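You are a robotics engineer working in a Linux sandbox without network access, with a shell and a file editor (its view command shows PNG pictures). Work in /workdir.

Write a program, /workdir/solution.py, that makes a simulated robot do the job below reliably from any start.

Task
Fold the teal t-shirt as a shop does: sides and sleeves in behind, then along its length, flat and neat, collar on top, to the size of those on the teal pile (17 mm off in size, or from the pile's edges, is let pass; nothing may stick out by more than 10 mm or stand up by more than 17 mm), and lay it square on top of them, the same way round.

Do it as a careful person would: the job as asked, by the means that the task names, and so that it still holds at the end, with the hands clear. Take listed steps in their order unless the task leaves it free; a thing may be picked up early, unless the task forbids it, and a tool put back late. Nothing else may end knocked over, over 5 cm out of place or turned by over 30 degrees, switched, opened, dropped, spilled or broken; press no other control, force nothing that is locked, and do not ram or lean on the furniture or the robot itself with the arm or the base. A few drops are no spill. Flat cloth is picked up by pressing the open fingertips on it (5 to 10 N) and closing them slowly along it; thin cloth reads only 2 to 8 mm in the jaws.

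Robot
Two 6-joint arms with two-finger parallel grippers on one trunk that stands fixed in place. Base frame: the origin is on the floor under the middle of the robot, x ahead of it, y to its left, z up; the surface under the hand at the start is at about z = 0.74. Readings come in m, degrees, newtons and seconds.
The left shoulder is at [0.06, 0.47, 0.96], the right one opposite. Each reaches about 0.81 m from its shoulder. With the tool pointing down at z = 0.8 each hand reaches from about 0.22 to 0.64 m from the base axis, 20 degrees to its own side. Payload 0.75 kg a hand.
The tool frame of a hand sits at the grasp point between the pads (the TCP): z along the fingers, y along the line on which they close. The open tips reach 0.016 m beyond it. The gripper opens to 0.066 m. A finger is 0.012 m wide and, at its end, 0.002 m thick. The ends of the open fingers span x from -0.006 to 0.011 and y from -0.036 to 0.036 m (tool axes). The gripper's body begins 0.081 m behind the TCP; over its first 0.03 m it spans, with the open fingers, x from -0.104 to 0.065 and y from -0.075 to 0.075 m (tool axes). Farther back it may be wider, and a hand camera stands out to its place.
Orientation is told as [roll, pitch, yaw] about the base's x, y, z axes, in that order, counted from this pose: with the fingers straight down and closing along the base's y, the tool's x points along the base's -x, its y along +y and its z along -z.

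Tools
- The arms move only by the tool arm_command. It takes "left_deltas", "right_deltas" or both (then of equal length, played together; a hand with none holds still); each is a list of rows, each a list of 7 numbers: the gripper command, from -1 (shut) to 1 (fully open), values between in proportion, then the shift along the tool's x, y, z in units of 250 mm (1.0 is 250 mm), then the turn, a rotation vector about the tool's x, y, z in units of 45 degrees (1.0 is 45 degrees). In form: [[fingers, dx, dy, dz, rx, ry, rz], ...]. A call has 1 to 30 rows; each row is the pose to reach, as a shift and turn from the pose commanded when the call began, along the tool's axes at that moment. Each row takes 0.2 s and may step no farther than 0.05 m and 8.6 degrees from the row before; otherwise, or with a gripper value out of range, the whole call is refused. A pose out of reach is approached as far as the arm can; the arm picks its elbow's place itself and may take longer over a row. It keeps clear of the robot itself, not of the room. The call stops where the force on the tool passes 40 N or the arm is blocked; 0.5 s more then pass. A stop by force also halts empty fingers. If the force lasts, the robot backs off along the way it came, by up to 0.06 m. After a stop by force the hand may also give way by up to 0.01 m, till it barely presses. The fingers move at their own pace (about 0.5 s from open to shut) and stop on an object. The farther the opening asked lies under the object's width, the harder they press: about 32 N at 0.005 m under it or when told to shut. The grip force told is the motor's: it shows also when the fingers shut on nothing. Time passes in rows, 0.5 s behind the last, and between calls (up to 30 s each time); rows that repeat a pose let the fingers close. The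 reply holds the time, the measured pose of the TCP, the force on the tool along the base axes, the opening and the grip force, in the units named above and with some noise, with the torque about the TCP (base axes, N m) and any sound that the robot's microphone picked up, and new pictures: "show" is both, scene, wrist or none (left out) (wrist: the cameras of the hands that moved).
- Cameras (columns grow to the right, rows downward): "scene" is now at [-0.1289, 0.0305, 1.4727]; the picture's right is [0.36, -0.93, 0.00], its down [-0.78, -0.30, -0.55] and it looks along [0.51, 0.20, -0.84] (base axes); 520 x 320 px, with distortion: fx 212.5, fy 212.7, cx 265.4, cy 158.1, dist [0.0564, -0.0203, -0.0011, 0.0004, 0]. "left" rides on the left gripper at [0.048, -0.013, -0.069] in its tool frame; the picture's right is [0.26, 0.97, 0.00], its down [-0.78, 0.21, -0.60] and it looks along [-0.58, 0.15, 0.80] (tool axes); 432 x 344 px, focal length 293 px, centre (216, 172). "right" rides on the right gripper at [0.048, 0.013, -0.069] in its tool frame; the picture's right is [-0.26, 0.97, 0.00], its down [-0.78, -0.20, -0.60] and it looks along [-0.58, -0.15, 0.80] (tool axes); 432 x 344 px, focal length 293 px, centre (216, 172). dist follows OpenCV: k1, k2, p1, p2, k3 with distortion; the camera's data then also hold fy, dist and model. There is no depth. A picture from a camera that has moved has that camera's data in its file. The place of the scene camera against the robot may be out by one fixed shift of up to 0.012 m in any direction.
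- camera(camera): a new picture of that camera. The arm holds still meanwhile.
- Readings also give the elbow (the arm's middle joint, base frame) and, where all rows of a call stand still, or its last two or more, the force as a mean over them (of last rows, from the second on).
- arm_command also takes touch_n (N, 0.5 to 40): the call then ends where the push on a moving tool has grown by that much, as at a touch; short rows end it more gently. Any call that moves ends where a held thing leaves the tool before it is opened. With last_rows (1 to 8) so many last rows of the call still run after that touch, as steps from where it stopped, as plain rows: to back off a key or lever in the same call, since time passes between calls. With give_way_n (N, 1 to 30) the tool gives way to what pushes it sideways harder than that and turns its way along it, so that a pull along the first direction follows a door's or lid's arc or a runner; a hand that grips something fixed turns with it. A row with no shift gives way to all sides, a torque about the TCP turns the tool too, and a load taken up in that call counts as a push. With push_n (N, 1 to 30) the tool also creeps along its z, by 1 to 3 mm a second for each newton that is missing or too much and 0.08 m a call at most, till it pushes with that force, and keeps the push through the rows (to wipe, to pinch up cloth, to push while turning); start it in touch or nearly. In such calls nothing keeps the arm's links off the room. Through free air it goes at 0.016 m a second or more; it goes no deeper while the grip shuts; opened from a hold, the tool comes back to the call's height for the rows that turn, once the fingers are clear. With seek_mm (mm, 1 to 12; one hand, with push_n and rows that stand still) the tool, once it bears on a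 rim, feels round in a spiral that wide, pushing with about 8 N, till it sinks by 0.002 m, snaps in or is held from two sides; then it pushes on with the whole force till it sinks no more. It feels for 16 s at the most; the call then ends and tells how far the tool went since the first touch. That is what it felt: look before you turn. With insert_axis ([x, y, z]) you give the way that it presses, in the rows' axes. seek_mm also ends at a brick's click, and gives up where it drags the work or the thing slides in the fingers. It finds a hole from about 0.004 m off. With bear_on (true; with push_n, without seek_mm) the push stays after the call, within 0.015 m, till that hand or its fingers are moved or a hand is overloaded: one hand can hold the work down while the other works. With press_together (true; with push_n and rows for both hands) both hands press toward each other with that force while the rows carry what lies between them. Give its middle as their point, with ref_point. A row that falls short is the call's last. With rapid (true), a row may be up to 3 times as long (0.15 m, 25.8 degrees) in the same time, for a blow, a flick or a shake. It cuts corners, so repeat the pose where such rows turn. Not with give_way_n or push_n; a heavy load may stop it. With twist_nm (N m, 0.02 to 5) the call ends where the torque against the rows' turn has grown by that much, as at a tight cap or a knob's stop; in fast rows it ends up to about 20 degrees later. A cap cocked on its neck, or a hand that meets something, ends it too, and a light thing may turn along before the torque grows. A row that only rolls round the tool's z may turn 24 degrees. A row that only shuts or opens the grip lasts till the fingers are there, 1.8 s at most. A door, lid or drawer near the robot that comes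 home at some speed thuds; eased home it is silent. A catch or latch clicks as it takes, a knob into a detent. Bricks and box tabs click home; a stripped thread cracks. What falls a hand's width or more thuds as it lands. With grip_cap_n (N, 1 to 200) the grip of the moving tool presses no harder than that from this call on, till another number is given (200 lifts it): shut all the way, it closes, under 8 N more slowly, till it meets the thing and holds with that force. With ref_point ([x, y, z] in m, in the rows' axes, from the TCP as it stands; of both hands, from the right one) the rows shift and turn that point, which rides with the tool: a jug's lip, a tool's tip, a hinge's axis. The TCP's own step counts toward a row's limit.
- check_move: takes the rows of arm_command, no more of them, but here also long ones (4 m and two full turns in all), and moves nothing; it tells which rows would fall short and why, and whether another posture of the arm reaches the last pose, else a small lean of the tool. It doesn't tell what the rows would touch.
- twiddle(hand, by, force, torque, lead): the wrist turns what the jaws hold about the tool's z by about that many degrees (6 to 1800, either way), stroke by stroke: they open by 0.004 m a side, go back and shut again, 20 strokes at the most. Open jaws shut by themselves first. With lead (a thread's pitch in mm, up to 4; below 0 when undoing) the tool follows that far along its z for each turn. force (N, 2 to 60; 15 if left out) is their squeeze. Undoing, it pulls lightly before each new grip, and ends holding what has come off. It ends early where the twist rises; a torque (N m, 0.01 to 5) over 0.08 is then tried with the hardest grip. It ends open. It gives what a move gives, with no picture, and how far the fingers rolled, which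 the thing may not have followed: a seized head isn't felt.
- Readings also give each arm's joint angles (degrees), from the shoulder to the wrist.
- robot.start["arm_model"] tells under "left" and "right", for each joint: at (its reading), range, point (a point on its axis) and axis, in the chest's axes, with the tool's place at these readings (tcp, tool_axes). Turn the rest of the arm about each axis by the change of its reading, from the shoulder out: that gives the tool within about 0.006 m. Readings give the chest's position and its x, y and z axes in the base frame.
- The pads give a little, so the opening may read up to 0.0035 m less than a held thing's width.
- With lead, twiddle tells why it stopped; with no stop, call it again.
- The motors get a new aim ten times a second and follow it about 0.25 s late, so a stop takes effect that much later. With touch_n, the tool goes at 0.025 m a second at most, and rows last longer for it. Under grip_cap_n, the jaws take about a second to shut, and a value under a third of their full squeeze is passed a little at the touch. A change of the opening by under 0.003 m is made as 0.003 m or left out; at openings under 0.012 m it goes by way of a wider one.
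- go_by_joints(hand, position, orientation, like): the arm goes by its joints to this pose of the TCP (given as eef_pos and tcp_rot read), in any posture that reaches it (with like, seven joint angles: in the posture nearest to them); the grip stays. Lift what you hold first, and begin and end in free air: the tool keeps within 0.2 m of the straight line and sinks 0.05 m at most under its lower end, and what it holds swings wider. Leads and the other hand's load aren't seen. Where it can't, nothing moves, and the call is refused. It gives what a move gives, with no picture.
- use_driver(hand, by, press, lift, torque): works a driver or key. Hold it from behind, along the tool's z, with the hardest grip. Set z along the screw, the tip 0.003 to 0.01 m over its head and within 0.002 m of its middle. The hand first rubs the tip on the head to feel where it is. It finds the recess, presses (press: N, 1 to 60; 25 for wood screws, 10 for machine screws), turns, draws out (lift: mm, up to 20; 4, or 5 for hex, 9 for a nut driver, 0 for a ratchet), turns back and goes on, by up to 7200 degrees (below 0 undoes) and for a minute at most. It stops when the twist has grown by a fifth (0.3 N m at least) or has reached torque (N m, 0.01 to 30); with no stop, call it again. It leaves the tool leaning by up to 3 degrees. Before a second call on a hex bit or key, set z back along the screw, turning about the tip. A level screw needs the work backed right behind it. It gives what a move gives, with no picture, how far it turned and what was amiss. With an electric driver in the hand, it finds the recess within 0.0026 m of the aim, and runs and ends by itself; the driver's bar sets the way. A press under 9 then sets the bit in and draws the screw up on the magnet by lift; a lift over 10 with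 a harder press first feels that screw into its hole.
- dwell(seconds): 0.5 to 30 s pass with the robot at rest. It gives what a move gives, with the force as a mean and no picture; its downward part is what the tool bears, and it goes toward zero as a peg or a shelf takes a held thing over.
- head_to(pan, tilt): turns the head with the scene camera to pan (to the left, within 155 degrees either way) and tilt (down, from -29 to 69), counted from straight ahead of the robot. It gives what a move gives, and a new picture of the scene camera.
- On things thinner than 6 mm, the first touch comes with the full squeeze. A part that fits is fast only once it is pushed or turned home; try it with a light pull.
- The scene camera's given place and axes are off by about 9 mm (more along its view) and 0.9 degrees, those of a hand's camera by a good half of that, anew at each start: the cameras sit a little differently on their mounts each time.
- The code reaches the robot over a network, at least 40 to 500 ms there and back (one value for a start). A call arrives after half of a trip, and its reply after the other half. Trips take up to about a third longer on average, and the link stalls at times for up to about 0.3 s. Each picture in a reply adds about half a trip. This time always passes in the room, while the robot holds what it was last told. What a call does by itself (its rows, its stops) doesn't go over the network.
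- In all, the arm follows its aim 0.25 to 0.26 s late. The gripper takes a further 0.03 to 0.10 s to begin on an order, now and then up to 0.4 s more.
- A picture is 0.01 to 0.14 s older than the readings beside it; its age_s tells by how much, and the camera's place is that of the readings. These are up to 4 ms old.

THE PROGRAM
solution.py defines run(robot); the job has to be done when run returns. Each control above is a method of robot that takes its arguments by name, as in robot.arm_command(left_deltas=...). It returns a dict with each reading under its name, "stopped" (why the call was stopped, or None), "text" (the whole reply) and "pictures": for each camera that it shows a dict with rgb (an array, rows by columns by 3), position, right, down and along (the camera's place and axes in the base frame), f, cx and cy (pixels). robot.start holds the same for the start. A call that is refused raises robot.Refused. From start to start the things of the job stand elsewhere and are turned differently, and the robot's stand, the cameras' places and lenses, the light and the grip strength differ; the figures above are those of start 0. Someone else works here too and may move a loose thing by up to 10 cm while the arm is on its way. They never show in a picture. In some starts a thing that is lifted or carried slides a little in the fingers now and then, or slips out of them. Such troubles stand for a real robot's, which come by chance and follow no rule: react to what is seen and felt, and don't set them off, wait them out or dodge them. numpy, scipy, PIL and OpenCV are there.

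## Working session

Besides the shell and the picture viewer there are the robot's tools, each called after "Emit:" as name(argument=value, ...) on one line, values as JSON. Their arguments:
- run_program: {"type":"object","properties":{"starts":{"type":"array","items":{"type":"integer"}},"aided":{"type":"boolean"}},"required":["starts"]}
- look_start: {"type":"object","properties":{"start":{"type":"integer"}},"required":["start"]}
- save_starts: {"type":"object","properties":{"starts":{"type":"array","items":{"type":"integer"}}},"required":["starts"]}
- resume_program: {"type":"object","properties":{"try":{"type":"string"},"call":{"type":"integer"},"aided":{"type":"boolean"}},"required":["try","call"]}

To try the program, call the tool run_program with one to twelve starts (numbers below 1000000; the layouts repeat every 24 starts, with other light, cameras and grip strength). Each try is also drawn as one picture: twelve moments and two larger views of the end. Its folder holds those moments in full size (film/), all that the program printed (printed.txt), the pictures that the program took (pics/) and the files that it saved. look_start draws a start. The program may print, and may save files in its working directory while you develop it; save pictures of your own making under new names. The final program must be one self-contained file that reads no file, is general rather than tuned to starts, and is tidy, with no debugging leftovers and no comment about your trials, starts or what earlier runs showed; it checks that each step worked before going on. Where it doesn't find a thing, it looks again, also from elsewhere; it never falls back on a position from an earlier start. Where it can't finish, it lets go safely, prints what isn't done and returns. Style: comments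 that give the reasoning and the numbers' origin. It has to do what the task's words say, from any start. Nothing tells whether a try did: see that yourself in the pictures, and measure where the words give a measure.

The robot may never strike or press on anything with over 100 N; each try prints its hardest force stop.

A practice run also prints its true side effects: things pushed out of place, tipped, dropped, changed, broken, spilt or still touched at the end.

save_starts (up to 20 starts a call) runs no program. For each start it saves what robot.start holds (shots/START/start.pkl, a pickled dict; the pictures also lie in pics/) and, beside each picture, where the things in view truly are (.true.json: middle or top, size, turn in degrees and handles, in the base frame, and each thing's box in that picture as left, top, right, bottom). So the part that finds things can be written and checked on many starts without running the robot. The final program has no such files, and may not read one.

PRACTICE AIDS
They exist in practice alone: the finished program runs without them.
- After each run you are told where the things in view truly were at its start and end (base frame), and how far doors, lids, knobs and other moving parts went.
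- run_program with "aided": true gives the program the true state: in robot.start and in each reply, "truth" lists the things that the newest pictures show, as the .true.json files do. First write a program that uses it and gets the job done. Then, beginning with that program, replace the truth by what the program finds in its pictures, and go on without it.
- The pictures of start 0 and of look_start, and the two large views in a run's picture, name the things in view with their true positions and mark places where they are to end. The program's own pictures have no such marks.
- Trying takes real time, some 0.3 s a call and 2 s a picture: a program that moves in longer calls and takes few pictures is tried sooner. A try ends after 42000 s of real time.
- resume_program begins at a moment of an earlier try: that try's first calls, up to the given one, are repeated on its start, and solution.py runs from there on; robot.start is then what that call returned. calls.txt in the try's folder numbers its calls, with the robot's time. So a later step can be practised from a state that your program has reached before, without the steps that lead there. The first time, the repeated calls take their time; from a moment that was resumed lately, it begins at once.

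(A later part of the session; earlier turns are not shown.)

```bash
cd /workdir && sed -n 1,420p src/c_job.py
```

```text
# ---------------------------------------------------------------- places and sizes

# The goods' sizes: a shirt of the pile, the pile of three, and the loose shirt when it lies flat.
PILE_WIDTH, PILE_LENGTH, PILE_HEIGHT = 0.189, 0.229, 0.062
HALF_BODY, SHIRT_LENGTH = 0.1625, 0.44
# The folds, each at the cuffs and at the hem. They are round, and relax by some 20 mm in all when the
# shirt is turned over. The strip tapers, so that its hem half will lie hidden under its collar half.
NEAR_FOLD = 0.09, 0.082         # from the shirt's middle
STRIP = 0.157, 0.14             # from the near fold to the far one
HEM_SHORT = 0.016               # the hem ends this far short of the collar's tips
# Where the hands let go, from the pile's near end (along, across, turn): the crease reaches 49 mm
# behind the fingertips, and the shirt, which is thicker at one side, settles a little to the right.
LAY = 0.049, 0.003, -2
NEAREST = 0.222                 # low, upright fingers meet the robot's body at x = 0.21
REACH = 0.7                     # from its shoulder, a hand pinches this far out, pitched by 42 degrees
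CLEAR = 0.045                   # twice what the fingertips may lie from where they are read and seen
HEAD = -15, 47                  # pan and tilt that take in all that the arms reach
TABLE_GRID = grid_round((0.56, -0.2), (0.36, 0.65), 0.002)
# The right hand's camera in its tool frame, from the robot's description.
RIGHT_CAMERA = np.array([0.048, 0.013, -0.069])
RIGHT_CAMERA_AXES = np.array([[-0.26, 0.97, 0.0], [-0.78, -0.2, -0.6], [-0.58, -0.15, 0.8]])

# A corner to pinch: where the scene camera sees it, the direction in which it is the outermost bit,
# the way from it to the middle of the grip, the direction of the outer finger, how the hand stands,
# its opening, the height of the outline, the most that the jaws may read, and the corner's shape.
Corner = namedtuple('Corner', 'place outward inset outer yaw pitch roll opening height thickest shape',
                    defaults=[0.0, 0.0, 0.04, 0.004, 0.02, 'pointed'])


def outermost(outline, shape='heaped', **ways):
    """For each hand, the bit of a heap that lies farthest out in its direction, as a corner to pinch.

    The bite is shallow, since other layers of a heap begin some 40 mm inside its outermost one.
    """
    corners = {}
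    for hand, way in ways.items():
        place = farthest(outline, direction(way))
        inward = unit(outline.mean(0) - place)
        # Each hand's body stands out 80 mm ahead of its pitched fingers.
        if any(np.linalg.norm(place - other.place) < 0.16 for other in corners.values()):
            raise Trouble('the hands have no room side by side')
        # Close to its shoulder, a pitched hand would be in line with the forearm, and the wrist would lock.
        pitch = np.interp(np.linalg.norm(place - SHOULDER[hand][:2]), (0.28, 0.42), (0, 14))
        corners[hand] = Corner(place, direction(way), 0.014 * inward, -inward, bearing(hand, place), pitch,
                               opening=0.046, shape=shape)
    return corners


class Frame(namedtuple('Frame', 'origin along')):
    """A level frame; `across` points to the left of `along`."""

    @property
    def across(self):
        return left_of(self.along)

    def at(self, along, across):
        return self.origin + along * self.along + across * self.across

    def of(self, points):
        return (np.asarray(points)[..., :2] - self.origin) @ np.column_stack([self.along, self.across])

    def turn_to(self, other):
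        return wrap(heading(other.along) - heading(self.along))

    def way_to(self, other):
        """What `moved` takes to arrive at the other frame."""
        return (*self.of(other.origin), self.turn_to(other))

    def near(self, other, distance, degrees):
        return np.linalg.norm(self.origin - other.origin) < distance and abs(self.turn_to(other)) < degrees

    def moved(self, along, across=0.0, turn=0.0):
        return Frame(self.at(along, across), direction(heading(self.along) + turn))

    def toward(self, other, share):
        return Frame(self.origin + (other.origin - self.origin) * share,
                     direction(heading(self.along) + self.turn_to(other) * share))

    def rim(self, outline, side, places):
        """How far the outline reaches to the left (side 1) or right (side -1) at these places along the frame."""
        along, across = self.of(outline).T
        return np.array([np.max(side * across[np.abs(along - place) < 0.005], initial=0.0) for place in places])


# Where the hands let go of the shirt that they have spread: aslant, so that the right cuff ends within
# reach of the left hand and the hem within that of the right one.
SPREAD = Frame(np.array([0.359, 0.079]), direction(-15))
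# The same while they have not found both cuffs yet: all its corners have to end within reach.
NEARBY = Frame(np.array([0.325, 0.04]), AHEAD)
# Where the shirt is drawn to for its folds: from the collar, toward the hem.
CROSSWISE = Frame(np.array([0.388, 0.36]), direction(-92))
# Side by side where both hands reach them: the folded shirt before it is turned over, and the pile.
STAGE = Frame(np.array([0.36, 0.1]), direction(-15))
BENCH = Frame(np.array([0.375, -0.19]), direction(0))


# ---------------------------------------------------------------- the pile

def print_frame(hills, roughly=None):
    """The frame of a folded shirt, toward its collar, by its print; that direction may be roughly known.

    On the pile's shirts the hills lie 50 mm behind the middle and 4 mm to its left. They taper toward
    the collar, and their long axis is 1.9 degrees off the shirt's width.
    """
    middle = hills.mean(0)
    up = np.linalg.svd(hills - middle, full_matrices=False)[2][1]
    sense = np.sum(((hills - middle) @ up) ** 3) if roughly is None else up @ roughly
    return Frame(middle, direction(heading(np.sign(sense) * up) + 1.9)).moved(0.05, -0.004)


def folded_shirts(view, grid, height, roughly=None):
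    """The frame and the outline of each shirt in view that lies folded with its print on top."""
    # The print may cut an outline into pieces.
    pieces = [piece for piece in view.patches(grid, height) if area(piece) > 0.0005]
    outlines = [np.concatenate([other for other in pieces if np.linalg.norm(other.mean(0) - piece.mean(0)) < 0.17])
                for piece in pieces]
    return [(print_frame(hills, roughly), outline) for outline in outlines if area(outline) > 0.015
            for hills in white_hills(view, outline, height)]


def pile_corners(pile, margin=0.0):
    return np.array([pile.at(end * (PILE_LENGTH / 2 + margin), side * (PILE_WIDTH / 2 + margin))
                     for end in (-1, 1) for side in (-1, 1)])


class Stroke(namedtuple('Stroke', 'pile side length bend')):
    """A push of the pile with the right hand's two open fingertips.

    It goes toward side (degrees from the pile's collar) and turns the pile by bend (degrees a metre).
    """

    def frame(self, gone):
        """The pile's middle and the direction of the push, when the stroke has gone this far."""
        turn = self.bend * gone
        return self.pile.moved(0, 0, self.side + turn / 2).moved(gone, 0, turn / 2)

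    def end(self):
        return self.frame(self.length).moved(0, 0, -self.side)

    def pusher(self, gone, clear=0.0):
        """To bend the pile's way, the push has to pass its middle by the curvature times its half depth squared.

        The fingers widen upward; pitched, only their tips touch. From behind the wrist has less room for that.
        """
        frame = self.frame(gone)
        depth, pitch = (PILE_WIDTH / 2, 26) if self.side else (PILE_LENGTH / 2, 18)
        place = frame.at(-depth - clear, -depth ** 2 * math.radians(self.bend))
        return Pose(over(place, 0.011), pitched(heading(frame.along), pitch))

    def possible(self, margin):
        """Within reach, over the table (its near edge lies at x < 0.225) and clear of the robot.

        The wrist meets the robot's body at x = 0.21; that body ends at y = -0.7.
        """
        for gone, clear in (0, CLEAR), (0, 0), (self.length, 0):
            tip, axes, _ = self.pusher(gone, clear)
            span, _, bend, turn = posture('right', tip, axes)
            if min(0.625 + clear - span, tip[0] - 0.245, max(tip[0] - WRIST * axes[0, 2] - 0.21, -0.7 - tip[1]),
                   0.002 * (126 - bend), 0.002 * (172 - abs(turn))) < margin:
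                return False
        return True


def way_home(pile, home, most=4, margin=0.0, bound=np.inf):
    """The best of the ways of up to so many strokes that bring the pile home: its cost and its strokes.

    The cost is the miss in metres, with 30 degrees as 4 cm, and 7 mm or more for each stroke; ways
    that cost more than bound are of no interest. The pile stays on the fingers round a bend of 400
    degrees a metre. It ends some 15 mm from where a stroke should take it, so later ones need that room.
    """
    distance = np.linalg.norm(pile.origin - home.origin)
    best = math.hypot(distance, pile.turn_to(home) * 0.04 / 30), []
    if not most or max(0.007 * math.ceil(distance / 0.24), distance - 0.24 * most) > min(bound, best[0]):
        return best
    for side in -90, 0, 90:
        ahead = pile.moved(0, 0, side).of(home.origin)[0]
        lengths = {min(distance, longest) for longest in (0.24, 0.14, 0.07)[:most] if ahead > 0.02}
        if not margin and abs(ahead) < 0.07:
            lengths |= {0.05, 0.1}      # to turn the pile, the first stroke may also take it beyond home
        for length in sorted(lengths, reverse=True):
            for turn in 0, -13, 13, -26, 26, -39, 39:
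                stroke = Stroke(pile, side, length, turn / length)
                price = 0.007 + 0.004 * (stroke.bend / 400) ** 2
                if abs(stroke.bend) < 400 and stroke.possible(margin):
                    cost, rest = way_home(stroke.end(), home, most - 1, 0.015, min(bound, best[0]) - price)
                    if cost + price < best[0]:
                        best = cost + price, [stroke, *rest]
    return best


# ---------------------------------------------------------------- the job

class Job:
    def __init__(self, robot):
        self.robot = robot
        self.arms = Arms(robot)
        self.correction = {camera: np.zeros(6) for camera in ('scene', *HANDS)}
        self.pile = self.home = None
        self.laid = None        # once the shirt lies on the pile: the way from the frame of its print to the pile's
        self.way = []           # the stations through which the cloth was carried since it was pinched

    # ---- looking

    def view(self, camera):
        return View(self.arms.reading['pictures'][camera], self.correction[camera])

    def look_down(self, frame, height):
        """The right hand's view from straight above; from 0.4 m, a folded shirt fits between the open fingers."""
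        aimed = np.column_stack([np.append(frame.along, 0), np.append(-frame.across, 0), -UP])
        axes = aimed @ Rotation.from_matrix(RIGHT_CAMERA_AXES).as_matrix()
        station = {'right': Pose(over(frame.origin, height + 0.4) - axes @ (RIGHT_CAMERA - TIP * UP), axes, OPEN)}
        self.arms.move(station, station)
        self.arms.move(self.against_trail(station), show='wrist')
        return self.view('right')

    def stand_back(self, *before, hands=HANDS):
        """Takes the hands up and aside, where they hide neither the shirt nor the pile."""
        aside = {h: Pose(np.array([0.3, 0.45 * SIDE[h], 1.12]), pitched(-20 * SIDE[h], 25), OPEN) for h in hands}
        if self.arms.move(*before, aside, show='scene'):
            return
        for hand in hands:
            self.arms.free(hand, aside[hand])
        self.arms.move(aside, show='scene')

    def turn_head(self, pan=0, tilt=0):
        self.arms.reading = self.robot.head_to(pan=HEAD[0] + pan, tilt=HEAD[1] + tilt)
        return self.view('scene')

    def seek(self, what, find):
        """What find makes of the newest scene picture; failing that, of new ones from here and from other sides."""
        found = find(self.view('scene'))
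        for pan, tilt in (0, 0), (-25, 0), (25, 5), (-45, -10), (0, 15):
            if found is not None:
                break
            found = find(self.turn_head(pan, tilt))
            self.turn_head()
        if found is None:
            raise Trouble(what + ' is not in view')
        return found

    def shirt(self, height=0.005):
        """The outline of the loose shirt: the largest teal patch beside the pile."""
        pile = np.array([over(corner, z) for corner in pile_corners(self.pile, 0.02) for z in (0, PILE_HEIGHT)])
        return self.seek('the shirt', lambda view: next(
            (patch for patch in view.patches(TABLE_GRID, height, pile) if area(patch) > 0.008), None))

    def calibrate(self):
        """Finds how the cameras sit, by showing them the shut fingertips at places all over the table."""
        self.stand_back()
        empty = self.turn_head()
        tips, pixels, close_ups = [], [], {hand: [] for hand in HANDS}
        for places in (((0.27, 0.22), (0.27, -0.15)), ((0.42, 0.2), (0.45, -0.2)), ((0.58, 0.15), (0.6, -0.2)),
                       ((0.55, 0.03), (0.66, -0.42)), ((0.27, 0.05), (0.6, -0.6))):
            station = {h: reaching(h, over(place, 0.12), pitched(-70 * SIDE[h], 30), gap=0.0)
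                       for h, place in zip(HANDS, places)}
            self.arms.move(station, station, show='both')
            for hand in HANDS:
                close_ups[hand].append(self.arms.reading['pictures'][hand])
                pixel = fingertip_pixel(self.view('scene'), empty, self.arms.pose(hand))
                if pixel is not None:
                    tips.append(visible_tip(self.arms.pose(hand)))
                    pixels.append(pixel)
        if tips:
            self.correction['scene'] = scene_correction(empty.picture, np.array(tips), np.array(pixels))
        for hand in HANDS:
            self.correction[hand] = wrist_correction(close_ups[hand], self.arms.pose(hand))
        self.stand_back()

    def folded(self, height, near=None):
        """The frame of the folded shirt nearest to a frame, or else of the one that is best centred on its print."""
        def find(view):
            found = folded_shirts(view, TABLE_GRID, height, near and near.along)
            misses = [np.linalg.norm(frame.origin - (near.origin if near else outline.mean(0)))
                      for frame, outline in found]
            return found[np.argmin(misses)][0] if found and min(misses) < (0.3 if near else 0.05) else None
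        return self.seek('a folded shirt with its print on top', find)

    def find_pile(self, near=None):
        """The print lies 3 mm under the pile's highest point, and 26 mm over it on the freshly folded shirt."""
        if self.laid is None:
            self.pile = self.folded(PILE_HEIGHT - 0.003, near)
        else:
            self.pile = self.folded(PILE_HEIGHT + 0.026, near).moved(*self.laid)

    def track_pile(self):
        """Looks for the pile anew; where someone else has put it meanwhile is its new place."""
        before = self.pile
        try:
            self.find_pile(before)
        except Trouble:
            return      # cloth that has come down badly hides the print, until it is taken away
        if not self.pile.near(before, 0.015, 8):
            self.home = Frame(self.home.origin + self.pile.origin - before.origin,
                              direction(heading(self.home.along) + before.turn_to(self.pile)))

    def corner_close_up(self, hand, corner):
        """The corner as the hand's own camera sees it, or None."""
        # The higher a corner stands, the farther it may be from where the scene camera sees it.
        window = {'pointed': 0.035, 'rolled': 0.035, 'rounded': 0.05, 'heaped': 0.062}[corner.shape]
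        patches = self.view(hand).patches(grid_round(corner.place, 0.07, 0.001), corner.height)
        if corner.shape in ('rounded', 'heaped'):
            # The pile may stand close by: only the patch that the corner belongs to counts.
            inside = tuple(corner.place - 0.03 * corner.outward)
            patches = sorted(patches, key=lambda p: cv2.pointPolygonTest(p.astype(np.float32), inside, True))[-1:]
        near = [p[np.linalg.norm(p - corner.place, axis=1) < window] for p in patches]
        if not any(len(p) for p in near):
            return None
        near = np.concatenate(near)
        if corner.shape == 'rounded':
            sides = [direction(heading(corner.outward) + turn) for turn in (-45, 45)]
            found = sum((near @ side).max() * side for side in sides)
        else:
            # A rolled-up cuff ends bluntly: take the middle of that end.
            found = farthest(near, corner.outward, 0.002 if corner.shape == 'pointed' else 0.008)
        return found if np.linalg.norm(found - corner.place) < window - 0.004 else None

    def body_frame(self, outline):
        """The frame of the crosswise shirt, by its far side seam, with the origin at the collar; and its length."""
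        hem = farthest(outline, direction(-45))
        point, normal = edge(outline, AHEAD, hem + [0, 0.11], 0.09)
        frame = Frame(point - HALF_BODY * normal, -left_of(normal))
        ends = frame.of(outline)[:, 0]
        return frame.moved(ends.min()), np.ptp(ends)

    def near_fold_frame(self):
        """The crosswise shirt's outline, and a frame in the middle of its near fold that points to the hem."""
        outline = self.shirt()
        point, normal = edge(outline, -AHEAD, (outline.min(0) + outline.max(0)) / 2, 0.18)
        return outline, Frame(point, left_of(normal))

    def rectangle(self, along, reach, height=0.006):
        """The folded shirt's frame, length and width; along is roughly its long direction."""
        outline = self.shirt(height)
        (left, left_normal), (right, right_normal) = (edge(outline, side * left_of(along), outline.mean(0), reach)
                                                      for side in (1, -1))
        frame = Frame((left + right) / 2, -left_of(unit(left_normal - right_normal)))
        ends = frame.of(outline)[:, 0]
        return frame.moved((ends.min() + ends.max()) / 2), np.ptp(ends), (left - right) @ frame.across

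    def half_folded(self):
        """Whether the shirt lies flat on its face, with a straight fold near the robot and the far sleeve out."""
        outline = self.shirt()
        frame, length = self.body_frame(outline)
        cuff = frame.of(farthest(outline, unit(frame.across - 0.35 * frame.along)))
        fold = frame.rim(outline, -1, np.arange(0.02, 0.41, 0.02))
        neckline = outline[np.linalg.norm(outline - frame.origin, axis=1) < 0.045]
        # On the flat shirt the cuff lies 0.11 m from the collar's tips and 0.245 m from the middle,
        # and the neckline dips by 11 mm; a collar that is folded over shows no dip.
        return (abs(length - SHIRT_LENGTH) < 0.02 and np.linalg.norm(cuff - (0.11, 0.245)) < 0.045
                and depths(outline, neckline).max(initial=0.0) > 0.0045
                and 0.03 < fold.min() and fold.max() < 0.115 and fold[-8:].mean() > NEAR_FOLD[1] - 0.028
                and printed_area(self.view('scene'), outline, 0.005) < 0.0001)

    def strip(self):
        """The frame of the shirt with both sides folded in, from the collar toward the hem."""
        frame, length, _ = self.rectangle(direction(-90), 0.17)
        if abs(length - SHIRT_LENGTH) > 0.04 or np.ptp(frame.of(self.shirt())[:, 1]) > STRIP[0] + 0.06:
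            raise Trouble('the sides do not lie folded in')
        return frame.moved(-length / 2)

    def strip_astray(self):
        """The left arm meets the robot's body when it reaches for the hem at less than x = 0.28."""
        return farthest(self.shirt(), direction(-135))[0] < 0.3 or not self.strip().near(CROSSWISE, 0.06, 8)

    def packet(self, along):
        """The frame (toward the crease) and the length of the folded shirt while it lies face down."""
        frame, length, width = self.rectangle(along, 0.08, 0.015)
        if abs(length - PILE_LENGTH) > 0.045 or abs(width - PILE_WIDTH) > 0.045:
            raise Trouble('the shirt does not lie folded')
        return frame, length

    def from_above(self, height):
        """The frame and the outline of the pile's top shirt, as the right hand sees them from straight above."""
        for aside in 0, 0.02, -0.02:
            view = self.look_down(self.pile.moved(0, aside, -90), PILE_HEIGHT)
            self.stand_back(hands=('right',))
            grid = grid_round(self.pile.origin, 0.18, 0.001)
            for frame, outline in folded_shirts(view, grid, height, self.pile.along):
                if frame.near(self.pile, 0.08, 20):
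                    return frame, outline
        raise Trouble('the pile has no neat shirt on top')

    # ---- handling

    def close_on(self, station, push):
        """Presses the open fingertips down and closes them; a hair's shift in each row keeps it to its 0.2 s."""
        closing = [{h: Pose(p.tip + 0.0006 * (i % 2 == 0) * p.axes[:, 0], p.axes, share * p.gap)
                    for h, p in station.items()} for i, share in enumerate((0.6, 0.2, 0, 0, 0))]
        if not self.arms.move(*[station] * 5, *closing, push_n=push, show='both'):
            # Cloth that buckles between the fingers may be taken for a slip, which ends the call.
            self.arms.move(*[{h: self.arms.aim[h] for h in station}] * 3, push_n=6, show='both')

    def pinch(self, corners, hover=0.035, back=0.0, via=()):
        """Pinches corners off the table, {hand: Corner}, and tells where they lay; a hand that misses aims anew.

        The hands first look from this far above and behind; their cameras see little of what lies behind the fingers.
        """
        arms = self.arms
        corners, places = dict(corners), {}
        self.way = []

        def grip_axes(hand, place):
            """The wrist leans outward, so that the outer finger bears on the table; each try leans anew."""
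            corner = corners[hand]
            roll = corner.roll + (0, -3, 3, -5)[tried]
            return pressing(hand, over(place, 0.002), corner.yaw, corner.pitch, corner.outer, roll)

        def above(height):
            return {h: Pose(over(c.place + c.inset - back * direction(c.yaw), height),
                            grip_axes(h, c.place + c.inset), OPEN) for h, c in corners.items()}
        for tried in range(4):
            if not arms.move(*(() if tried else via), above(hover + 0.04), above(hover + 0.007), show='wrist'):
                raise Trouble('a corner cannot be reached')
            for hand, corner in corners.items():
                places[hand] = self.corner_close_up(hand, corner)
                if places[hand] is None:
                    raise Trouble('a corner is not where it was seen')
                corners[hand] = corner._replace(place=places[hand])
            # The soft joints trail their aim by millimetres: take that out on the way down, twice.
```

```bash
cd /workdir && sed -n 420,740p src/c_job.py
```

```text
            # The soft joints trail their aim by millimetres: take that out on the way down, twice.
            for height in 0.024, 0.011:
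                station = {}
                for hand, corner in corners.items():
                    aim = over(corner.place + corner.inset, height) - self.trail(hand)
                    axes = grip_axes(hand, aim[:2])
                    # Pressing goes on along the fingers, by about 8 mm.
                    station[hand] = Pose(aim - np.append(0.008 * axes[:2, 2], 0), axes, corner.opening)
                if not arms.move(station):
                    raise Trouble('a corner cannot be reached')
            self.close_on(station, min(6 + tried, 8))
            for hand, corner in list(corners.items()):
                if not arms.holds(hand) or arms.gap(hand) < 0.0008:
                    corners[hand] = corner._replace(inset=corner.inset - 0.005 * corner.outer)
                elif arms.gap(hand) > corner.thickest and tried < 2:
                    corners[hand] = corner._replace(inset=corner.inset + 0.004 * corner.outer)
                else:
                    del corners[hand]
            if not corners:
                return places
            # Opening wide on the table would drag the cloth along.
            arms.move(*({h: Pose(arms.aim[h].tip + rise * UP, arms.aim[h].axes, 0.013) for h in corners}
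                        for rise in (0.01, 0.04)))
        raise Trouble('the cloth does not come into the fingers')

    def carry(self, *stations, **options):
        """Moves with cloth in the hands and checks that it is still there."""
        self.way += [{h: self.arms.aim[h] for h in stations[0]}, *stations]
        done = self.arms.move(*stations, **options)
        if not all(self.arms.holds(hand) for hand in stations[0]):
            raise Trouble('the cloth slipped out of the fingers')
        if not done:
            raise Trouble('a move was cut short')

    def trail(self, hand):
        """How far the soft joints now trail their aim; a tenth is left, so as not to overshoot."""
        return 0.9 * (self.arms.tip(hand) - self.arms.aim[hand].tip)

    def against_trail(self, station):
        return {h: reaching(h, p.tip - self.trail(h), p.axes, gap=p.gap) for h, p in station.items()}

    def let_go(self, **sweeps):
        """Opens a little, brushes each hand's pinched end flat by its sweep, and stands back."""
        self.way = []
        held = dict(self.arms.aim)

        def off(share, rise, gap=None, aside=0.0):
            shifts = {h: np.append(sweeps.get(h, np.zeros(2)) * share + [0, aside * SIDE[h]], rise) for h in held}
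            return {h: reaching(h, p.tip + shifts[h], p.axes, gap=gap) for h, p in held.items()}
        self.stand_back(off(0, 0.001, 0.012), off(0.5, 0.002, 0.025), off(1, 0.004), off(1, 0.07),
                        off(1, 0.14, aside=0.06))

    def glide(self, stations, push, step):
        """Presses the fingertips down where they stand, and slides them through the stations."""
        return self.arms.move(*[stations[0]] * 8, *stations, stations[-1], step=step, push_n=push, show='both')

    def press(self, stations, push, step):
        """Glides through the stations; the hands come and go 5 cm over the pile with the shirt on it."""
        high = max(0.09, TABLE + 0.15 - min(pose.tip[2] for pose in stations[0].values()))
        if self.arms.move(raised(stations[0], high), stations[0]):
            self.glide(stations, push, step)
        last = {hand: self.arms.aim[hand] for hand in stations[0]}
        self.stand_back(raised(last, 0.03), raised(last, high), hands=tuple(last))

    def slide(self, start, goal, height, push, hands=HANDS, skew=0, part=0.012):
        """Presses shut fingers on a thing and slides it from one frame to another.

        Two hands stand side by side, askew by this angle. They lean apart to clear each other, so
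        pressing brings their tips together; parting them by as much keeps cloth taut.
        """
        pair = len(hands) - 1
        stations = []
        for share in np.linspace(0, 1, 6):
            frame, half = start.toward(goal, share).moved(0, 0, skew), 0.065 + part * min(1, 2.5 * share)
            stations.append({h: reaching(h, over(frame.at(0, pair * SIDE[h] * half), height),
                                         pitched(heading(frame.along)), 18 * pair, 0.0) for h in hands})
        self.press(stations, push, 0.03)

    def drag_pile(self, goal):
        """Pressed on with 10 N, the pile's loose shirts slide as one."""
        self.slide(self.pile, goal, PILE_HEIGHT + 0.012, 10, ('right',))
        self.find_pile(goal)

    def push_pile(self, stroke):
        """The fingertips come down well clear of the pile, push it, and leave by the way they came."""
        poses = [stroke.pusher(0, CLEAR), stroke.pusher(0, CLEAR / 2),
                 *map(stroke.pusher, np.linspace(0, stroke.length, 2 + int(stroke.length / 0.04)))]
        way = [{'right': reaching('right', pose.tip, pose.axes, gap=OPEN)} for pose in poses]
        done = self.arms.move(raised(way[0], 0.14), way[0])
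        if stroke.side:
            done = done and self.glide(way, 3, 0.015)
        else:
            # Gliding away from the robot, the fingertips would dig into the table, so here they skim it.
            done = done and all(self.arms.move(self.against_trail(station), step=0.015) for station in way[1:])
        way_out = way[-2::-1] if done else [{'right': self.arms.aim['right']}]
        self.stand_back(*(raised(station, 0.015) for station in way_out), raised(way_out[-1], 0.14), hands=('right',))
        self.find_pile(stroke.end())

    def put_down(self):
        """After a mishap: takes what is still held back the way it came, and lets go."""
        if self.way and any(self.arms.holds(hand) for hand in HANDS):
            reached = np.argmin([sum(np.linalg.norm(p.tip - self.arms.tip(h)) for h, p in station.items())
                                 for station in self.way])
            self.arms.move(*({h: reaching(h, p.tip + 0.02 * UP, p.axes) for h, p in station.items()}
                             for station in self.way[reached::-1]), step=0.035)
        self.let_go()

    def attempt(self, step, tries=3):
        """Does a step; after a mishap it puts the cloth down and begins the step again with a new look."""
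        for left in reversed(range(tries)):
            try:
                self.track_pile()
                return step()
            except Trouble:
                self.put_down()
                if not left:
                    raise

    # ---- from the heap to the first fold

    def make_room(self, reach):
        """Slides the pile aside where it stands in the way of the shirt, which will reach this far to the right."""
        overlap = pile_corners(self.pile)[:, 1].max() + reach
        if overlap > 0:
            self.drag_pile(Frame(self.pile.origin - [0, overlap + 0.015], self.pile.along))

    def survey(self):
        self.calibrate()
        self.find_pile()
        self.home = self.pile
        self.make_room(0.22)

    def spread(self, goal=SPREAD, widest=0.216, drop=0.35):
        """Lifts what the hands have pinched, shakes it out and draws it onto the table.

        The hands part until the cloth holds them back; the result is whether they got as far as `widest`
        to each side. Held by its cuffs, the shirt is taut at 0.216 m and hangs down by 0.35 m.
        """
        def apart(half, height, pitch=50, yaw=50, frame=Frame(np.array([0.458, 0.0]), AHEAD)):
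            return {h: reaching(h, over(frame.at(0, SIDE[h] * half), height),
                                pitched(heading(frame.along) - SIDE[h] * yaw, pitch)) for h in HANDS}
        off = {h: Pose(self.arms.tip(h) + 0.09 * UP, self.arms.aim[h].axes) for h in HANDS}
        high = drop + 0.07
        self.carry(raised(off, 0), apart(widest - 0.08, high))
        for half in np.linspace(widest - 0.06, widest, 4):
            self.carry(apart(half, high))
            # Held back by 10 mm, a soft arm pulls with 4 N.
            held_back = half - (self.arms.tip('left')[1] - self.arms.tip('right')[1]) / 2
            if held_back > 0.01:
                half -= held_back - 0.003
                break
        shakes = [apart(half - 0.01, high + 0.08), apart(half - 0.03, high - 0.06)] * 2
        self.carry(*shakes, apart(half - 0.01, high), apart(half, high), step=0.149, turn=25, rapid=True)
        self.carry(apart(half - 0.002, drop - 0.02, 58, 35, goal.moved(0.136 + drop / 2)),
                   apart(half + 0.002, 0.055, 20, 50, goal.moved(0.075)), apart(half + 0.003, 0.017, 15, 50, goal))
        self.let_go()
        return held_back <= 0.01

    def open_hem(self):
        """The frame of the spread shirt's hem, pointing away from the robot, and the hem's right end.

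        The outline takes in 0.11 m2, and 0.08 where the shirt lies double.
        """
        outline = self.shirt()
        right, left = farthest(outline, direction(-52)), farthest(outline, direction(28))
        frame = Frame((left + right) / 2, -left_of(unit(left - right)))
        seams = np.array([frame.rim(outline, side, (-0.04, -0.09)) for side in (1, -1)])
        if np.abs(seams - HALF_BODY).max() > 0.025 or area(outline) < 0.095:
            raise Trouble('the shirt did not come open')
        return frame, right

    def pinch_outermost(self, **ways):
        """Each hand takes the outermost bit in its direction; if need be, the other one first slides that nearer."""
        for hand, other in HANDS, HANDS[::-1]:
            if hand in ways and not self.arms.holds(other):
                outline = self.shirt(0.008)
                place = farthest(outline, direction(ways[hand]))
                ray = SHOULDER[hand][:2] - place
                if np.linalg.norm(ray) > REACH:
                    start = Frame(place + 0.05 * unit(outline.mean(0) - place), direction(bearing(other, place)))
                    goal = Frame(start.origin + ray - (REACH - 0.045) * unit(ray), start.along)
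                    self.slide(start, goal, 0.025, 5, (other,))
        self.pinch(outermost(self.shirt(0.008), **ways), hover=0.06, back=0.02)

    def pinch_sleeves(self):
        """Takes the heap by its outermost bits to the left and to the right, which are the sleeves."""
        heap = self.shirt(0.01)
        # The left one lies close beside the body, so that hand closes squarely across its tip.
        way = heading(max((ray for ray in heap - heap.mean(0) if abs(heading(ray) - 140) < 30), key=np.linalg.norm))
        corners = outermost(heap, 'pointed', left=way, right=-100)
        self.pinch({**corners, 'left': corners['left']._replace(yaw=way - 180)}, hover=0.06, back=0.02)

    def spread_by_cuffs(self):
        """Where the hands had more than the cuffs, or had them twisted, they take them anew."""
        for left in reversed(range(3)):
            full_span = self.spread()
            ahead = heading(self.open_hem()[0].along)
            if full_span or not left:
                return
            self.pinch_outermost(left=ahead + 105, right=ahead - 105)

    def open_heap(self):
        self.attempt(self.pinch_sleeves)
        self.spread_by_cuffs()

    def pinch_open_side(self):
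        """Takes the right cuff and hem corner of the shirt that lies spread, hem away from the robot."""
        outline, (frame, hem) = self.shirt(), self.open_hem()
        ahead, leftward = frame.along, frame.across
        # The sleeve points away from a place by the armpit.
        outward = unit(farthest(outline, -leftward) - (hem - 0.22 * ahead + 0.05 * leftward))
        cuff = farthest(outline, outward)
        self.pinch({'left': Corner(cuff, outward, -0.003 * outward, outward, bearing('left', cuff), pitch=14, roll=7,
                                   opening=0.034, height=0.008, thickest=0.0045, shape='rolled'),
                    'right': Corner(hem, unit(ahead - leftward), 0.007 * leftward - 0.014 * ahead, -leftward, 20)},
                   via=[{'left': reaching('left', over((0.30, 0.0), 0.16), pitched(-60), 15),
                         'right': reaching('right', over((0.52, -0.2), 0.16), pitched(25), 15)}])
        self.carry({h: Pose(self.arms.tip(h) + 0.055 * UP, self.arms.aim[h].axes) for h in HANDS},
                   {'left': reaching('left', over((0.31, 0.03), 0.24), pitched(-66), 25),
                    'right': reaching('right', over((0.56, -0.14), 0.18), pitched(0), 25)}, step=0.045)

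    def pinch_far_side(self):
        """Takes the far cuff and hem corner of the shirt that lies crosswise, collar to the left."""
        outline, frame = self.near_fold_frame()
        along, across, yaw = frame.along, frame.across, heading(frame.along)
        to_cuff, to_hem = unit(across - 0.35 * along), unit(across + along)
        cuff, hem = farthest(outline, to_cuff), farthest(outline[frame.of(outline)[:, 0] > 0.1], to_hem)
        self.pinch({'left': Corner(cuff, to_cuff, -0.008 * to_cuff, to_cuff, yaw + 20, roll=3, opening=0.034,
                                   thickest=0.0045),
                    'right': Corner(hem, to_hem, -0.007 * across - 0.014 * along, across, yaw, roll=2)})

    def lay_crosswise(self):
        """Hangs the shirt by one side's cuff and hem corner and draws it across the table, toward the robot."""
        def hanging(x, y, height, lean, hem_lower, hem_ahead=0.0, span=0.285):
            half = math.sqrt(span ** 2 - hem_lower ** 2) / 2
            return {'left': reaching('left', over((x, y + half), height), pitched(-75), lean),
                    'right': reaching('right', over((x + hem_ahead, y - half), height - hem_lower), pitched(-60), lean)}
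        # The cuff lies 83 mm farther out than the hem, so it hangs straight with the hem that much lower.
        self.carry(hanging(0.46, 0.01, 0.4, 25, 0.083, 0.03), hanging(0.5, 0.01, 0.52, 45, 0.083), step=0.045)
        # Tilted toward the collar, it lets shoulders that still lie over the back fall open. The lower
        # cuff hangs 0.49 m below the hand, and must not touch the table until it is farthest out.
        self.carry(hanging(0.5, 0.01, 0.51, 45, 0.04), hanging(0.695, 0.02, 0.505, 70, 0.04),
                   hanging(0.7, 0.02, 0.46, 70, 0.04), step=0.042)
        self.carry(hanging(0.507, 0.015, 0.32, 25, 0.045, 0.025, 0.3), hanging(0.28, 0.01, 0.19, 0, 0.072, 0.025, 0.32),
                   step=0.04, show='scene')

    def fold_near_side(self):
        """Lays the side that still hangs from the hands over onto the shirt's back."""
        middle = (self.arms.tip('left') + self.arms.tip('right'))[:2] / 2
        point, normal = edge(self.shirt(), AHEAD, middle + [0.22, -0.06], 0.08)
        frame = Frame(point - HALF_BODY * normal, -left_of(normal))
        frame = frame.moved(frame.of(middle)[0])
        # The grips lie 20 mm inside the cloth's edges, and 0.315 m apart along the shirt.
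        (fold, hem_fold), cuff, hem = NEAR_FOLD, 0.225, 0.142
        slant = (fold - hem_fold) / 0.22

        def sides(at_cuff, at_hem, lean=0):
            """Each hand's place is given across the shirt and over the table."""
            hem_at = np.maximum(frame.at(0.1575 - slant * (at_hem[0] + hem), at_hem[0]), (NEAREST, -np.inf))
            return {'left': reaching('left', over(frame.at(-0.1575, at_cuff[0]), at_cuff[1]), pitched(-90)),
                    'right': reaching('right', over(hem_at, at_hem[1]), leaned(pitched(-80), frame.across, lean))}
        # The hem is first drawn out nearly flat: any slack in it would fold twice.
        self.carry(sides((-fold - 0.03, cuff - fold - 0.003), (-hem + 0.015, 0.04)),
                   sides((-fold - 0.015, cuff - fold), (-hem_fold - 0.005, hem - hem_fold + 0.012)),
                   sides((-fold + 0.04, 0.8 * (cuff - fold)), (-hem_fold + 0.025, hem - hem_fold), 7),
                   sides((cuff - 2 * fold, 0.016), (hem - 2 * hem_fold, 0.016), 16), step=0.03, show='both')
        self.let_go(left=0.012 * frame.across, right=0.018 * frame.across)

    def smooth(self, frame, length, goal=CROSSWISE):
        """Presses on both ends of the shirt, pulls its pleats out and brings it to where the hands reach all over."""
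        # A pull off the middle would bend the shirt. At the collar, the bare back lies between the
        # neckline, 20 mm from the tips, and the folded sleeve, 55 mm from them.
        def pressed(frame, length):
            return {'left': Pose(over(frame.at(0.036, 0.01), 0.014), pitched(-50), 0.0),
                    'right': Pose(over(frame.at(length - 0.06, 0.012), 0.014), pitched(50), 0.0)}
        # The soft arms take up 25 mm of the pull.
        self.press([pressed(frame, length), pressed(goal, SHIRT_LENGTH + 0.025)], 6, 0.015)

    def fold_first_side(self):
        """Lays the spread shirt crosswise on its face, with its near side folded in.

        A shirt that comes to lie badly is hung up anew by its far side, which also turns it over.
        """
        self.attempt(self.pinch_open_side, 2)
        for again in range(4):
            if again:
                self.attempt(self.pinch_far_side)
                self.carry({h: reaching(h, self.arms.tip(h) + [-0.03, 0, 0.12], self.arms.aim[h].axes) for h in HANDS})
            self.lay_crosswise()
            self.fold_near_side()
            self.smooth(*self.body_frame(self.shirt()))
            if self.half_folded():
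                return
        raise Trouble('the shirt does not come to lie flat')

    # ---- the other folds

    def fold_far_side(self):
        """Folds the far side and its sleeve in, so that a strip as wide as the pile is left."""
        frame, length = self.body_frame(self.shirt())
        if not frame.near(CROSSWISE, 0.06, 8):
            self.smooth(frame, length)
        self.pinch_far_side()
        _, frame = self.near_fold_frame()
        along, across, yaw = frame.along, frame.across, heading(frame.along)
        (cuff_along, cuff), (hem_along, hem) = (frame.of(self.arms.tip(hand)) for hand in HANDS)
        fold, hem_fold = STRIP
        cuff_end, hem_end = 2 * fold - cuff, 2 * hem_fold - hem
        # Where a fold runs aslant of the shirt, what is folded over it also shifts along the shirt.
        cuff_slant = (NEAR_FOLD[0] - NEAR_FOLD[1]) / 0.315
        hem_slant = cuff_slant + (fold - hem_fold - NEAR_FOLD[0] + NEAR_FOLD[1]) / 0.22

        def sides(at_cuff, at_hem, turn, lean):
            """Each hand's place is given across the shirt and over the table; leaning, the fingers lay it flat."""
            left = over(frame.at(cuff_along - cuff_slant * (cuff - at_cuff[0]), at_cuff[0]), at_cuff[1])
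            right = over(frame.at(hem_along - hem_slant * (hem - at_hem[0]), at_hem[0]), at_hem[1])
            return {'left': reaching('left', left, leaned(pitched(yaw + turn), -across, min(lean, 12))),
                    'right': reaching('right', right, leaned(pitched(yaw + lean / 2), -across, lean))}
        self.carry(sides((cuff - 0.04, 0.055), (hem - 0.012, 0.035), 15, 0),
                   sides((hem_fold + 0.01, 0.11), (hem_fold + 0.005, 0.072), 0, 0),
                   sides((cuff_end + 0.07, 0.08), (hem_end + 0.035, 0.058), -5, 8), step=0.035)
```

```bash
cd /workdir && sed -n 740,1032p src/c_job.py
```

```text
                   sides((cuff_end + 0.07, 0.08), (hem_end + 0.035, 0.058), -5, 8), step=0.035)
        # The hands stop short and go on by what the strip is still too wide: a fold moves half as far as its edge.
        # They stay over the layers below, so as not to drag them. The round folds bulge by 11 mm in all.
        rest, middle = 0.025, np.arange(-0.05, 0.07, 0.02)
        for _ in range(3):
            station = sides((cuff_end + rest, 0.022), (hem_end + rest, 0.022), -6, 16)
            self.carry(self.against_trail(station), step=0.03, show='both')
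            outline = self.shirt(0.008)
            width = np.median(frame.rim(outline, 1, middle) + frame.rim(outline, -1, middle))
            excess = width - 0.011 - np.interp(0, (cuff_along, hem_along), STRIP)
            if excess < 0.003:
                break
            rest -= min(2 * excess, 0.04)
        self.let_go(left=-0.03 * unit(across + 0.3 * along), right=-0.02 * across)

    def fold_length(self):
        """Lays the hem half over the sleeves, so that they stay in when the shirt is turned over."""
        if self.strip_astray():
            self.smooth(self.strip(), SHIRT_LENGTH, CROSSWISE.moved(0, 0, 3))
        outline, strip = self.shirt(), self.strip()

        def near_edge(outline):
            """The frame of the strip's near edge at the sleeves, and the frame of its middle there."""
            middle = strip.moved(strip.of(outline)[:, 0].min() + 0.1)
            point, normal = edge(outline, -strip.across, middle.origin, 0.06)
            return Frame(point, left_of(normal)), middle
        # The hanging hem half will hide the far edge, so the near one has to tell where the middle is.
        edge_to_middle = Frame.way_to(*near_edge(outline))
        # The left hand reaches only the near corner, and only aslant; pitched, the hands also clear each other.
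        corners = {}
        for hand, pitch in zip(HANDS, (29, -10)):
            aside, yaw = -SIDE[hand] * strip.across, heading(strip.along) + 90 - 35 * SIDE[hand]
            outward = unit(strip.along + aside)
            corners[hand] = Corner(farthest(outline, outward), outward, -0.01 * (strip.along + aside),
                                   direction(yaw - 90), yaw, pitch, roll=7)
        places = self.pinch(corners, via=[{h: Pose(over(c.place + [0, 0.1 * SIDE[h]], 0.16), pitched(c.yaw, c.pitch))
                                           for h, c in corners.items()}])
        left, right = (strip.of(self.arms.tip(hand)) for hand in HANDS)
        start, (askew, half) = (left + right) / 2, (right - left) / 2
        # The hem reaches beyond the grips by their distance from it and by the 19 mm that the pinch gathered.
        end = HEM_SHORT + np.mean([strip.of(place)[0] for place in places.values()]) - start[0] + 0.019

        def hem(frame, along, height, slope, leans):
            """The grip that is nearer the hem's edge leads in the cloth's own direction, or the strip hangs askew."""
            ahead, up = askew * direction(slope)
            return {h: reaching(h, over(frame.at(along - SIDE[h] * ahead, -SIDE[h] * (half + 0.003)),
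                                        height - SIDE[h] * up),
                                leaned(pitched(corners[h].yaw, corners[h].pitch), -SIDE[h] * frame.along, lean))
                    for h, lean in zip(HANDS, leans)}
        # The hands share too little room for the whole fold, so they first draw the strip on, to y = -0.195.
        grip = strip.moved(*start)
        self.carry(hem(grip, 0.02, 0.1, 50, (8, 0)), step=0.035)
        self.carry(self.against_trail(hem(grip, grip.origin[1] + 0.195, 0.225, 75, (18, 0))), step=0.035, show='both')
        outline = self.shirt()
        collar = near_edge(outline)[0].moved(*edge_to_middle)
        # The hands stay as far off the strip's middle as they gripped it; the hem falls 3 mm outward.
        collar = collar.moved(collar.of(outline)[:, 0].min(), 0.8 * start[1] - 0.003)
        self.carry(hem(collar, end + 0.17, 0.22, 90, (12, 0)), hem(collar, end + 0.05, 0.095, 120, (4, 16)),
                   step=0.04, show='both')
        self.carry(self.against_trail(hem(collar, end, 0.032, 170, (0, 26))), step=0.03, show='both')
        self.let_go(left=-0.03 * collar.along, right=-0.03 * collar.along)

    # ---- onto the pile

    def stage(self):
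        """Turns the folded shirt's collar end toward the robot; it lags the fingers by a twelfth of the turn."""
        shirt = self.packet(direction(-90))[0]
        for _ in range(3):
            lag = shirt.turn_to(STAGE) / 12
            self.slide(shirt, STAGE.moved(0, 0, lag), 0.03, 4, skew=min(40, 6 * lag))
            shirt = self.packet(STAGE.along)[0]
            if shirt.near(STAGE, 0.03, 10):
                return
        raise Trouble('the folded shirt does not slide')

    def true_up(self):
        """Pushes the pile's top shirt back where it has slipped off those below it to the left."""
        pieces = self.view('scene').patches(grid_round(self.pile.origin, 0.25, 0.002), 2 / 3 * PILE_HEIGHT)
        slip = np.median(self.pile.rim(np.vstack([self.pile.origin, *pieces]), -1, (-0.05, 0, 0.05))) - PILE_WIDTH / 2
        # A neat pile reads up to 15 mm; the shirts' round edges make a slip look 15 mm less than it is.
        stroke = Stroke(self.pile, -90, slip + 0.025, 0)
        if slip > 0.022 and stroke.possible(0):
            self.push_pile(stroke)

    def fetch_pile(self):
        """Slides the pile onto the bench: one hand brings it within reach of both, and both turn it."""
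        self.track_pile()
        for _ in range(14):
            way = BENCH.origin - self.pile.origin
            if way[1] > 0.03:
                # Short legs: even if the top shirt came along alone, its middle would stay over the others.
                leg = unit(way) * min(np.linalg.norm(way) + 0.01, 0.08)
                self.drag_pile(Frame(self.pile.origin + leg, self.pile.along))
            else:
                # The soft arms take up about 7 degrees of a turn.
                goal = BENCH.moved(0, 0, np.clip(2 * self.pile.turn_to(BENCH), -7, 7))
                self.slide(self.pile, goal, PILE_HEIGHT + 0.02, 6, part=0.006)
                self.find_pile(goal)
            self.true_up()
            if self.pile.near(BENCH, 0.025, 8):
                return
        if not self.pile.near(BENCH, 0.045, 15):
            raise Trouble('the pile does not slide')

    def turn_onto_pile(self):
        """Takes the folded shirt by both ends of its crease, lets it hang and lays it face up on the pile."""
        shirt, length = self.packet(STAGE.along)
        # The hands lean apart. The left one has to lean far to reach the pile, and does so from the first.
        pitch = {'left': -28, 'right': -12}

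        def holding(frame, along, half, height, lean=0):
            yaw = heading(frame.along)
            return {h: reaching(h, over(frame.at(along, half * SIDE[h]), height),
                                leaned(pitched(yaw + (90 - lean / 2) * SIDE[h], pitch[h]), -frame.along, lean))
                    for h in HANDS}
        # The bite is 40 mm deep: a side that is not caught inside the crease would swing open.
        self.pinch({h: Corner(shirt.at(length / 2 - 0.008, 0.09 * SIDE[h]), unit(SIDE[h] * shirt.across + shirt.along),
                              -0.015 * shirt.along - 0.023 * SIDE[h] * shirt.across, shirt.along,
                              heading(shirt.along) + 90 * SIDE[h], pitch[h], roll=3, opening=0.056, height=0.015,
                              shape='rounded') for h in HANDS},
                   hover=0.075, via=[holding(shirt, 0.1, 0.1, 0.2)])
        left, right = (self.arms.tip(hand)[:2] for hand in HANDS)
        start, half = Frame((left + right) / 2, -left_of(unit(left - right))), np.linalg.norm(left - right) / 2
        # How far the grips seem aside and askew on the shirt is partly the cameras' error: make up for 40 % of it.
        _, aside, askew = shirt.way_to(start)
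        goal = self.pile.moved(-PILE_LENGTH / 2, 0.4 * aside, -0.4 * askew).moved(*LAY)

        def at(along, height, lean):
            return holding(goal, along, half + 0.002, PILE_HEIGHT + height, lean)
        # The right wrist's last joint ends at a heading of -33 degrees.
        start = start._replace(along=direction(max(heading(start.along), -24)))
        # Slowly, or the sides swing open.
        self.carry(holding(start, 0, half, 0.06), step=0.03, show='both')
        self.carry(holding(start, 0, half + 0.002, 0.3), step=0.04)
        self.carry(at(0.19, 0.235, 18), step=0.016, show='both')
        # The collar end touches down at the pile's far end, and the rest is lowered toward the robot.
        # A hand that sags by 1 mm more than the other would shift that end by 1.5 mm.
        for along, height in (0.193, 0.195), (0.168, 0.165), (0.13, 0.127), (0.083, 0.09), (0.037, 0.057), (0, 0.024):
            self.carry(self.against_trail(at(along, height, 15 + 15 * along)), step=0.02, show='both')
        self.let_go(left=-0.028 * goal.along, right=-0.028 * goal.along)

    def pat(self):
        """Presses the air out from under the shirt's thickest places: the shoulders, the sleeves and the crease."""
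        def above(place, height):
            tip = over(self.pile.at(*place), PILE_HEIGHT + height)
            return {'right': reaching('right', tip, pitched(heading(self.pile.along)), gap=OPEN)}
        rows = (0.095, 0.022), (0.06, -0.04), (0.02, 0.03), (-0.035, -0.04), (-0.092, 0.04)
        places = [(along, side * across) for along, across in rows for side in (1, -1)]
        self.arms.move(above(places[0], 0.1))
        for place in places:
            self.arms.move(*(above(place, height) for height in (0.06, 0.008, 0.008, 0.07)), step=0.035)
        self.stand_back(hands=('right',))

    def lay_on_pile(self):
        """Lays the shirt on, and checks it from above."""
        # From this far the hand's camera is off by centimetres and by up to 5 %, but by the same in both looks.
        pile, bare = self.from_above(PILE_HEIGHT)
        scale = np.clip((PILE_LENGTH - 0.011) / np.ptp(pile.of(bare)[:, 0]), 0.97, 1.05)     # round edges hide 11 mm
        self.attempt(self.turn_onto_pile, 2)
        self.laid = 0, 0, 0
        self.pat()
        self.laid = self.folded(PILE_HEIGHT + 0.026, self.pile).way_to(self.pile)
        shirt, outline = self.from_above(PILE_HEIGHT + 0.013)
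        # Shirt and pile are of one colour: what shows beyond the bare pile is the shirt.
        beyond = np.vstack([shirt.origin, outline[depths(bare, outline) < 0]])
        places, size = scale * pile.of(beyond), np.array([PILE_LENGTH, PILE_WIDTH])
        # The task lets 17 mm pass, and the camera measures to about 3 mm.
        if np.max(np.abs(places) - size / 2) > 0.014:
            raise Trouble('the shirt does not lie square on the pile')
        if np.max(np.ptp(places, axis=0) - size) > 0.014:
            raise Trouble('the folded shirt is larger than those of the pile')
        if scale * np.abs(shirt.of(beyond)[:, 1]).max() > PILE_WIDTH / 2 + 0.014:
            raise Trouble('a side of the shirt sticks out')

    def return_pile(self):
        """Pushes the pile back by its lowest shirt: pressing on top would slide the folded shirt off.

        It may end 5 cm and 30 degrees from its place; the aim is half of that.
        """
        for _ in range(9):
            strokes = [] if self.pile.near(self.home, 0.025, 15) else way_home(self.pile, self.home)[1]
            if not strokes:
                break
            self.push_pile(strokes[0])
        if not self.pile.near(self.home, 0.04, 25):
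            raise Trouble('the pile is not back in its place')

    # ---- after a step that did not work

    def draw_out(self):
        """Lets the shirt hang from the left hand, shakes it and draws it onto the table, lowest bit first."""
        def at(x, y, height, lean):
            return {'left': reaching('left', over((x, y), height), pitched(-45), lean)}
        self.carry(raised({'left': self.arms.aim['left']}, 0.3), at(0.46, 0.08, 0.56, 55))
        self.carry(*[at(0.46, 0.08, 0.45, 55), at(0.46, 0.08, 0.58, 55)] * 2, step=0.149, turn=25, rapid=True)
        self.carry(at(0.5, -0.04, 0.52, 65), at(0.5, -0.04, 0.5, 65), at(0.385, 0.14, 0.27, 25),
                   at(0.29, 0.29, 0.025, 6), show='scene')

    def pinch_chest(self):
        """The left hand takes the shirt that lies on the pile."""
        tip = over(self.pile.at(0.02, 0.04), PILE_HEIGHT + 0.03)
        station = {'left': Pose(tip, pressing('left', tip, bearing('left', tip), 14, AHEAD, 0), 0.04)}
        if not self.arms.move(raised(station, 0.08), station):
            raise Trouble('the pile cannot be reached')
        self.close_on(station, 7)
        self.carry(raised({'left': self.arms.aim['left']}, 0.04))

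    def pinch_longest(self):
        """The left hand takes the bit that sticks out farthest, of those that it reaches; or else the nearest."""
        outline = self.shirt(0.008)
        middle = outline.mean(0)
        tips = {way: farthest(outline, direction(way)) for way in range(-180, 180, 10)}
        ways = [way for way, tip in tips.items()
                if tip[0] > 0.3 and 0.32 < np.linalg.norm(tip - SHOULDER['left'][:2]) < REACH]
        self.pinch_outermost(left=max(ways, key=lambda way: (tips[way] - middle) @ direction(way),
                                      default=bearing('left', middle) + 180))

    def untangle(self):
        """Finds the cuffs of a shirt that lies anyhow, and spreads it by them.

        Hung by any place, its lowest bit is a cuff, the collar or a corner of the hem. Hung by that, the
        lowest is the one across from it. Spread by these two, the shirt shows a third corner between
        them, toward the hem's end. An armpit lies to one side of that corner, and to the other its
        fellow: the other cuff if it is a cuff, or else the hem's other corner.
        """
        self.pinch_longest()
        self.draw_out()
        self.let_go()
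        self.pinch_longest()
        self.draw_out()
        self.pinch_outermost(right=-58)
        self.spread(NEARBY, 0.25)
        outline = self.shirt()
        (along, across), dents = NEARBY.of(outline).T, depths(outline, outline)
        armpit = np.argmax(dents * (along > 0.06))
        beside = np.roll(across, -armpit)[np.roll(dents, -armpit) < 0.003][[0, -1]]
        hem_side, armpit_side = np.sign([min(beside, key=abs), across[armpit]])
        self.pinch_outermost(**{h: 27 * hem_side if SIDE[h] == armpit_side else 112 * SIDE[h] for h in HANDS})
        if hem_side != armpit_side:
            self.spread(NEARBY, HALF_BODY - 0.012, SHIRT_LENGTH + 0.02)
            self.pinch_outermost(left=75, right=-75)
        self.spread_by_cuffs()

    def start_over(self):
        """Gets the shirt back to lying spread, wherever and however it is now."""
        self.put_down()
        if self.laid is not None:
            self.attempt(self.pinch_chest)
            self.laid = None
            self.draw_out()
            self.let_go()
            self.find_pile(self.pile)
            self.push_pile(Stroke(self.pile, -90, 0.22, 0))
        self.make_room(0.29)
        self.attempt(self.untangle, 5)

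    def give_up(self):
        """Lets go of the shirt and leaves the pile in its place."""
        self.put_down()
        if self.home is not None:
            self.track_pile()
            self.return_pile()


def run(robot):
    job = Job(robot)
    folding = [('folding the first side in', job.fold_first_side),
               ('folding the second side in', lambda: job.attempt(job.fold_far_side, 2)),
               ('folding the shirt along its length', lambda: job.attempt(job.fold_length, 2)),
               ('turning the folded shirt', job.stage),
               ('fetching the pile', job.fetch_pile),
               ('laying the shirt square on the pile', job.lay_on_pile),
               ('putting the pile back', job.return_pile)]
    steps = [('finding the pile', job.survey), ('spreading the shirt', job.open_heap), *folding]
    # An outline that has no shape to speak of ends in an error of numpy's or OpenCV's.
    mishaps = Trouble, robot.Refused, ValueError, LookupError, cv2.error
    for rounds_left in reversed(range(5)):
        try:
            while steps:
                steps[0][1]()
                del steps[0]
            print('Done: the shirt lies folded on the pile.')
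            return
        except mishaps as trouble:
            if not rounds_left or job.home is None or len(steps) == 1:
                print(f'Stopped, since {trouble}. Not done: {", ".join(name for name, _ in steps[:-1] or steps)}.')
                break
            print(f'Starting over, since {trouble}.')
            steps = [('spreading the shirt anew', job.start_over), *folding]
    try:
        job.give_up()
    except mishaps as trouble:
        print(f'The pile may not be in its place, since {trouble}.')
```

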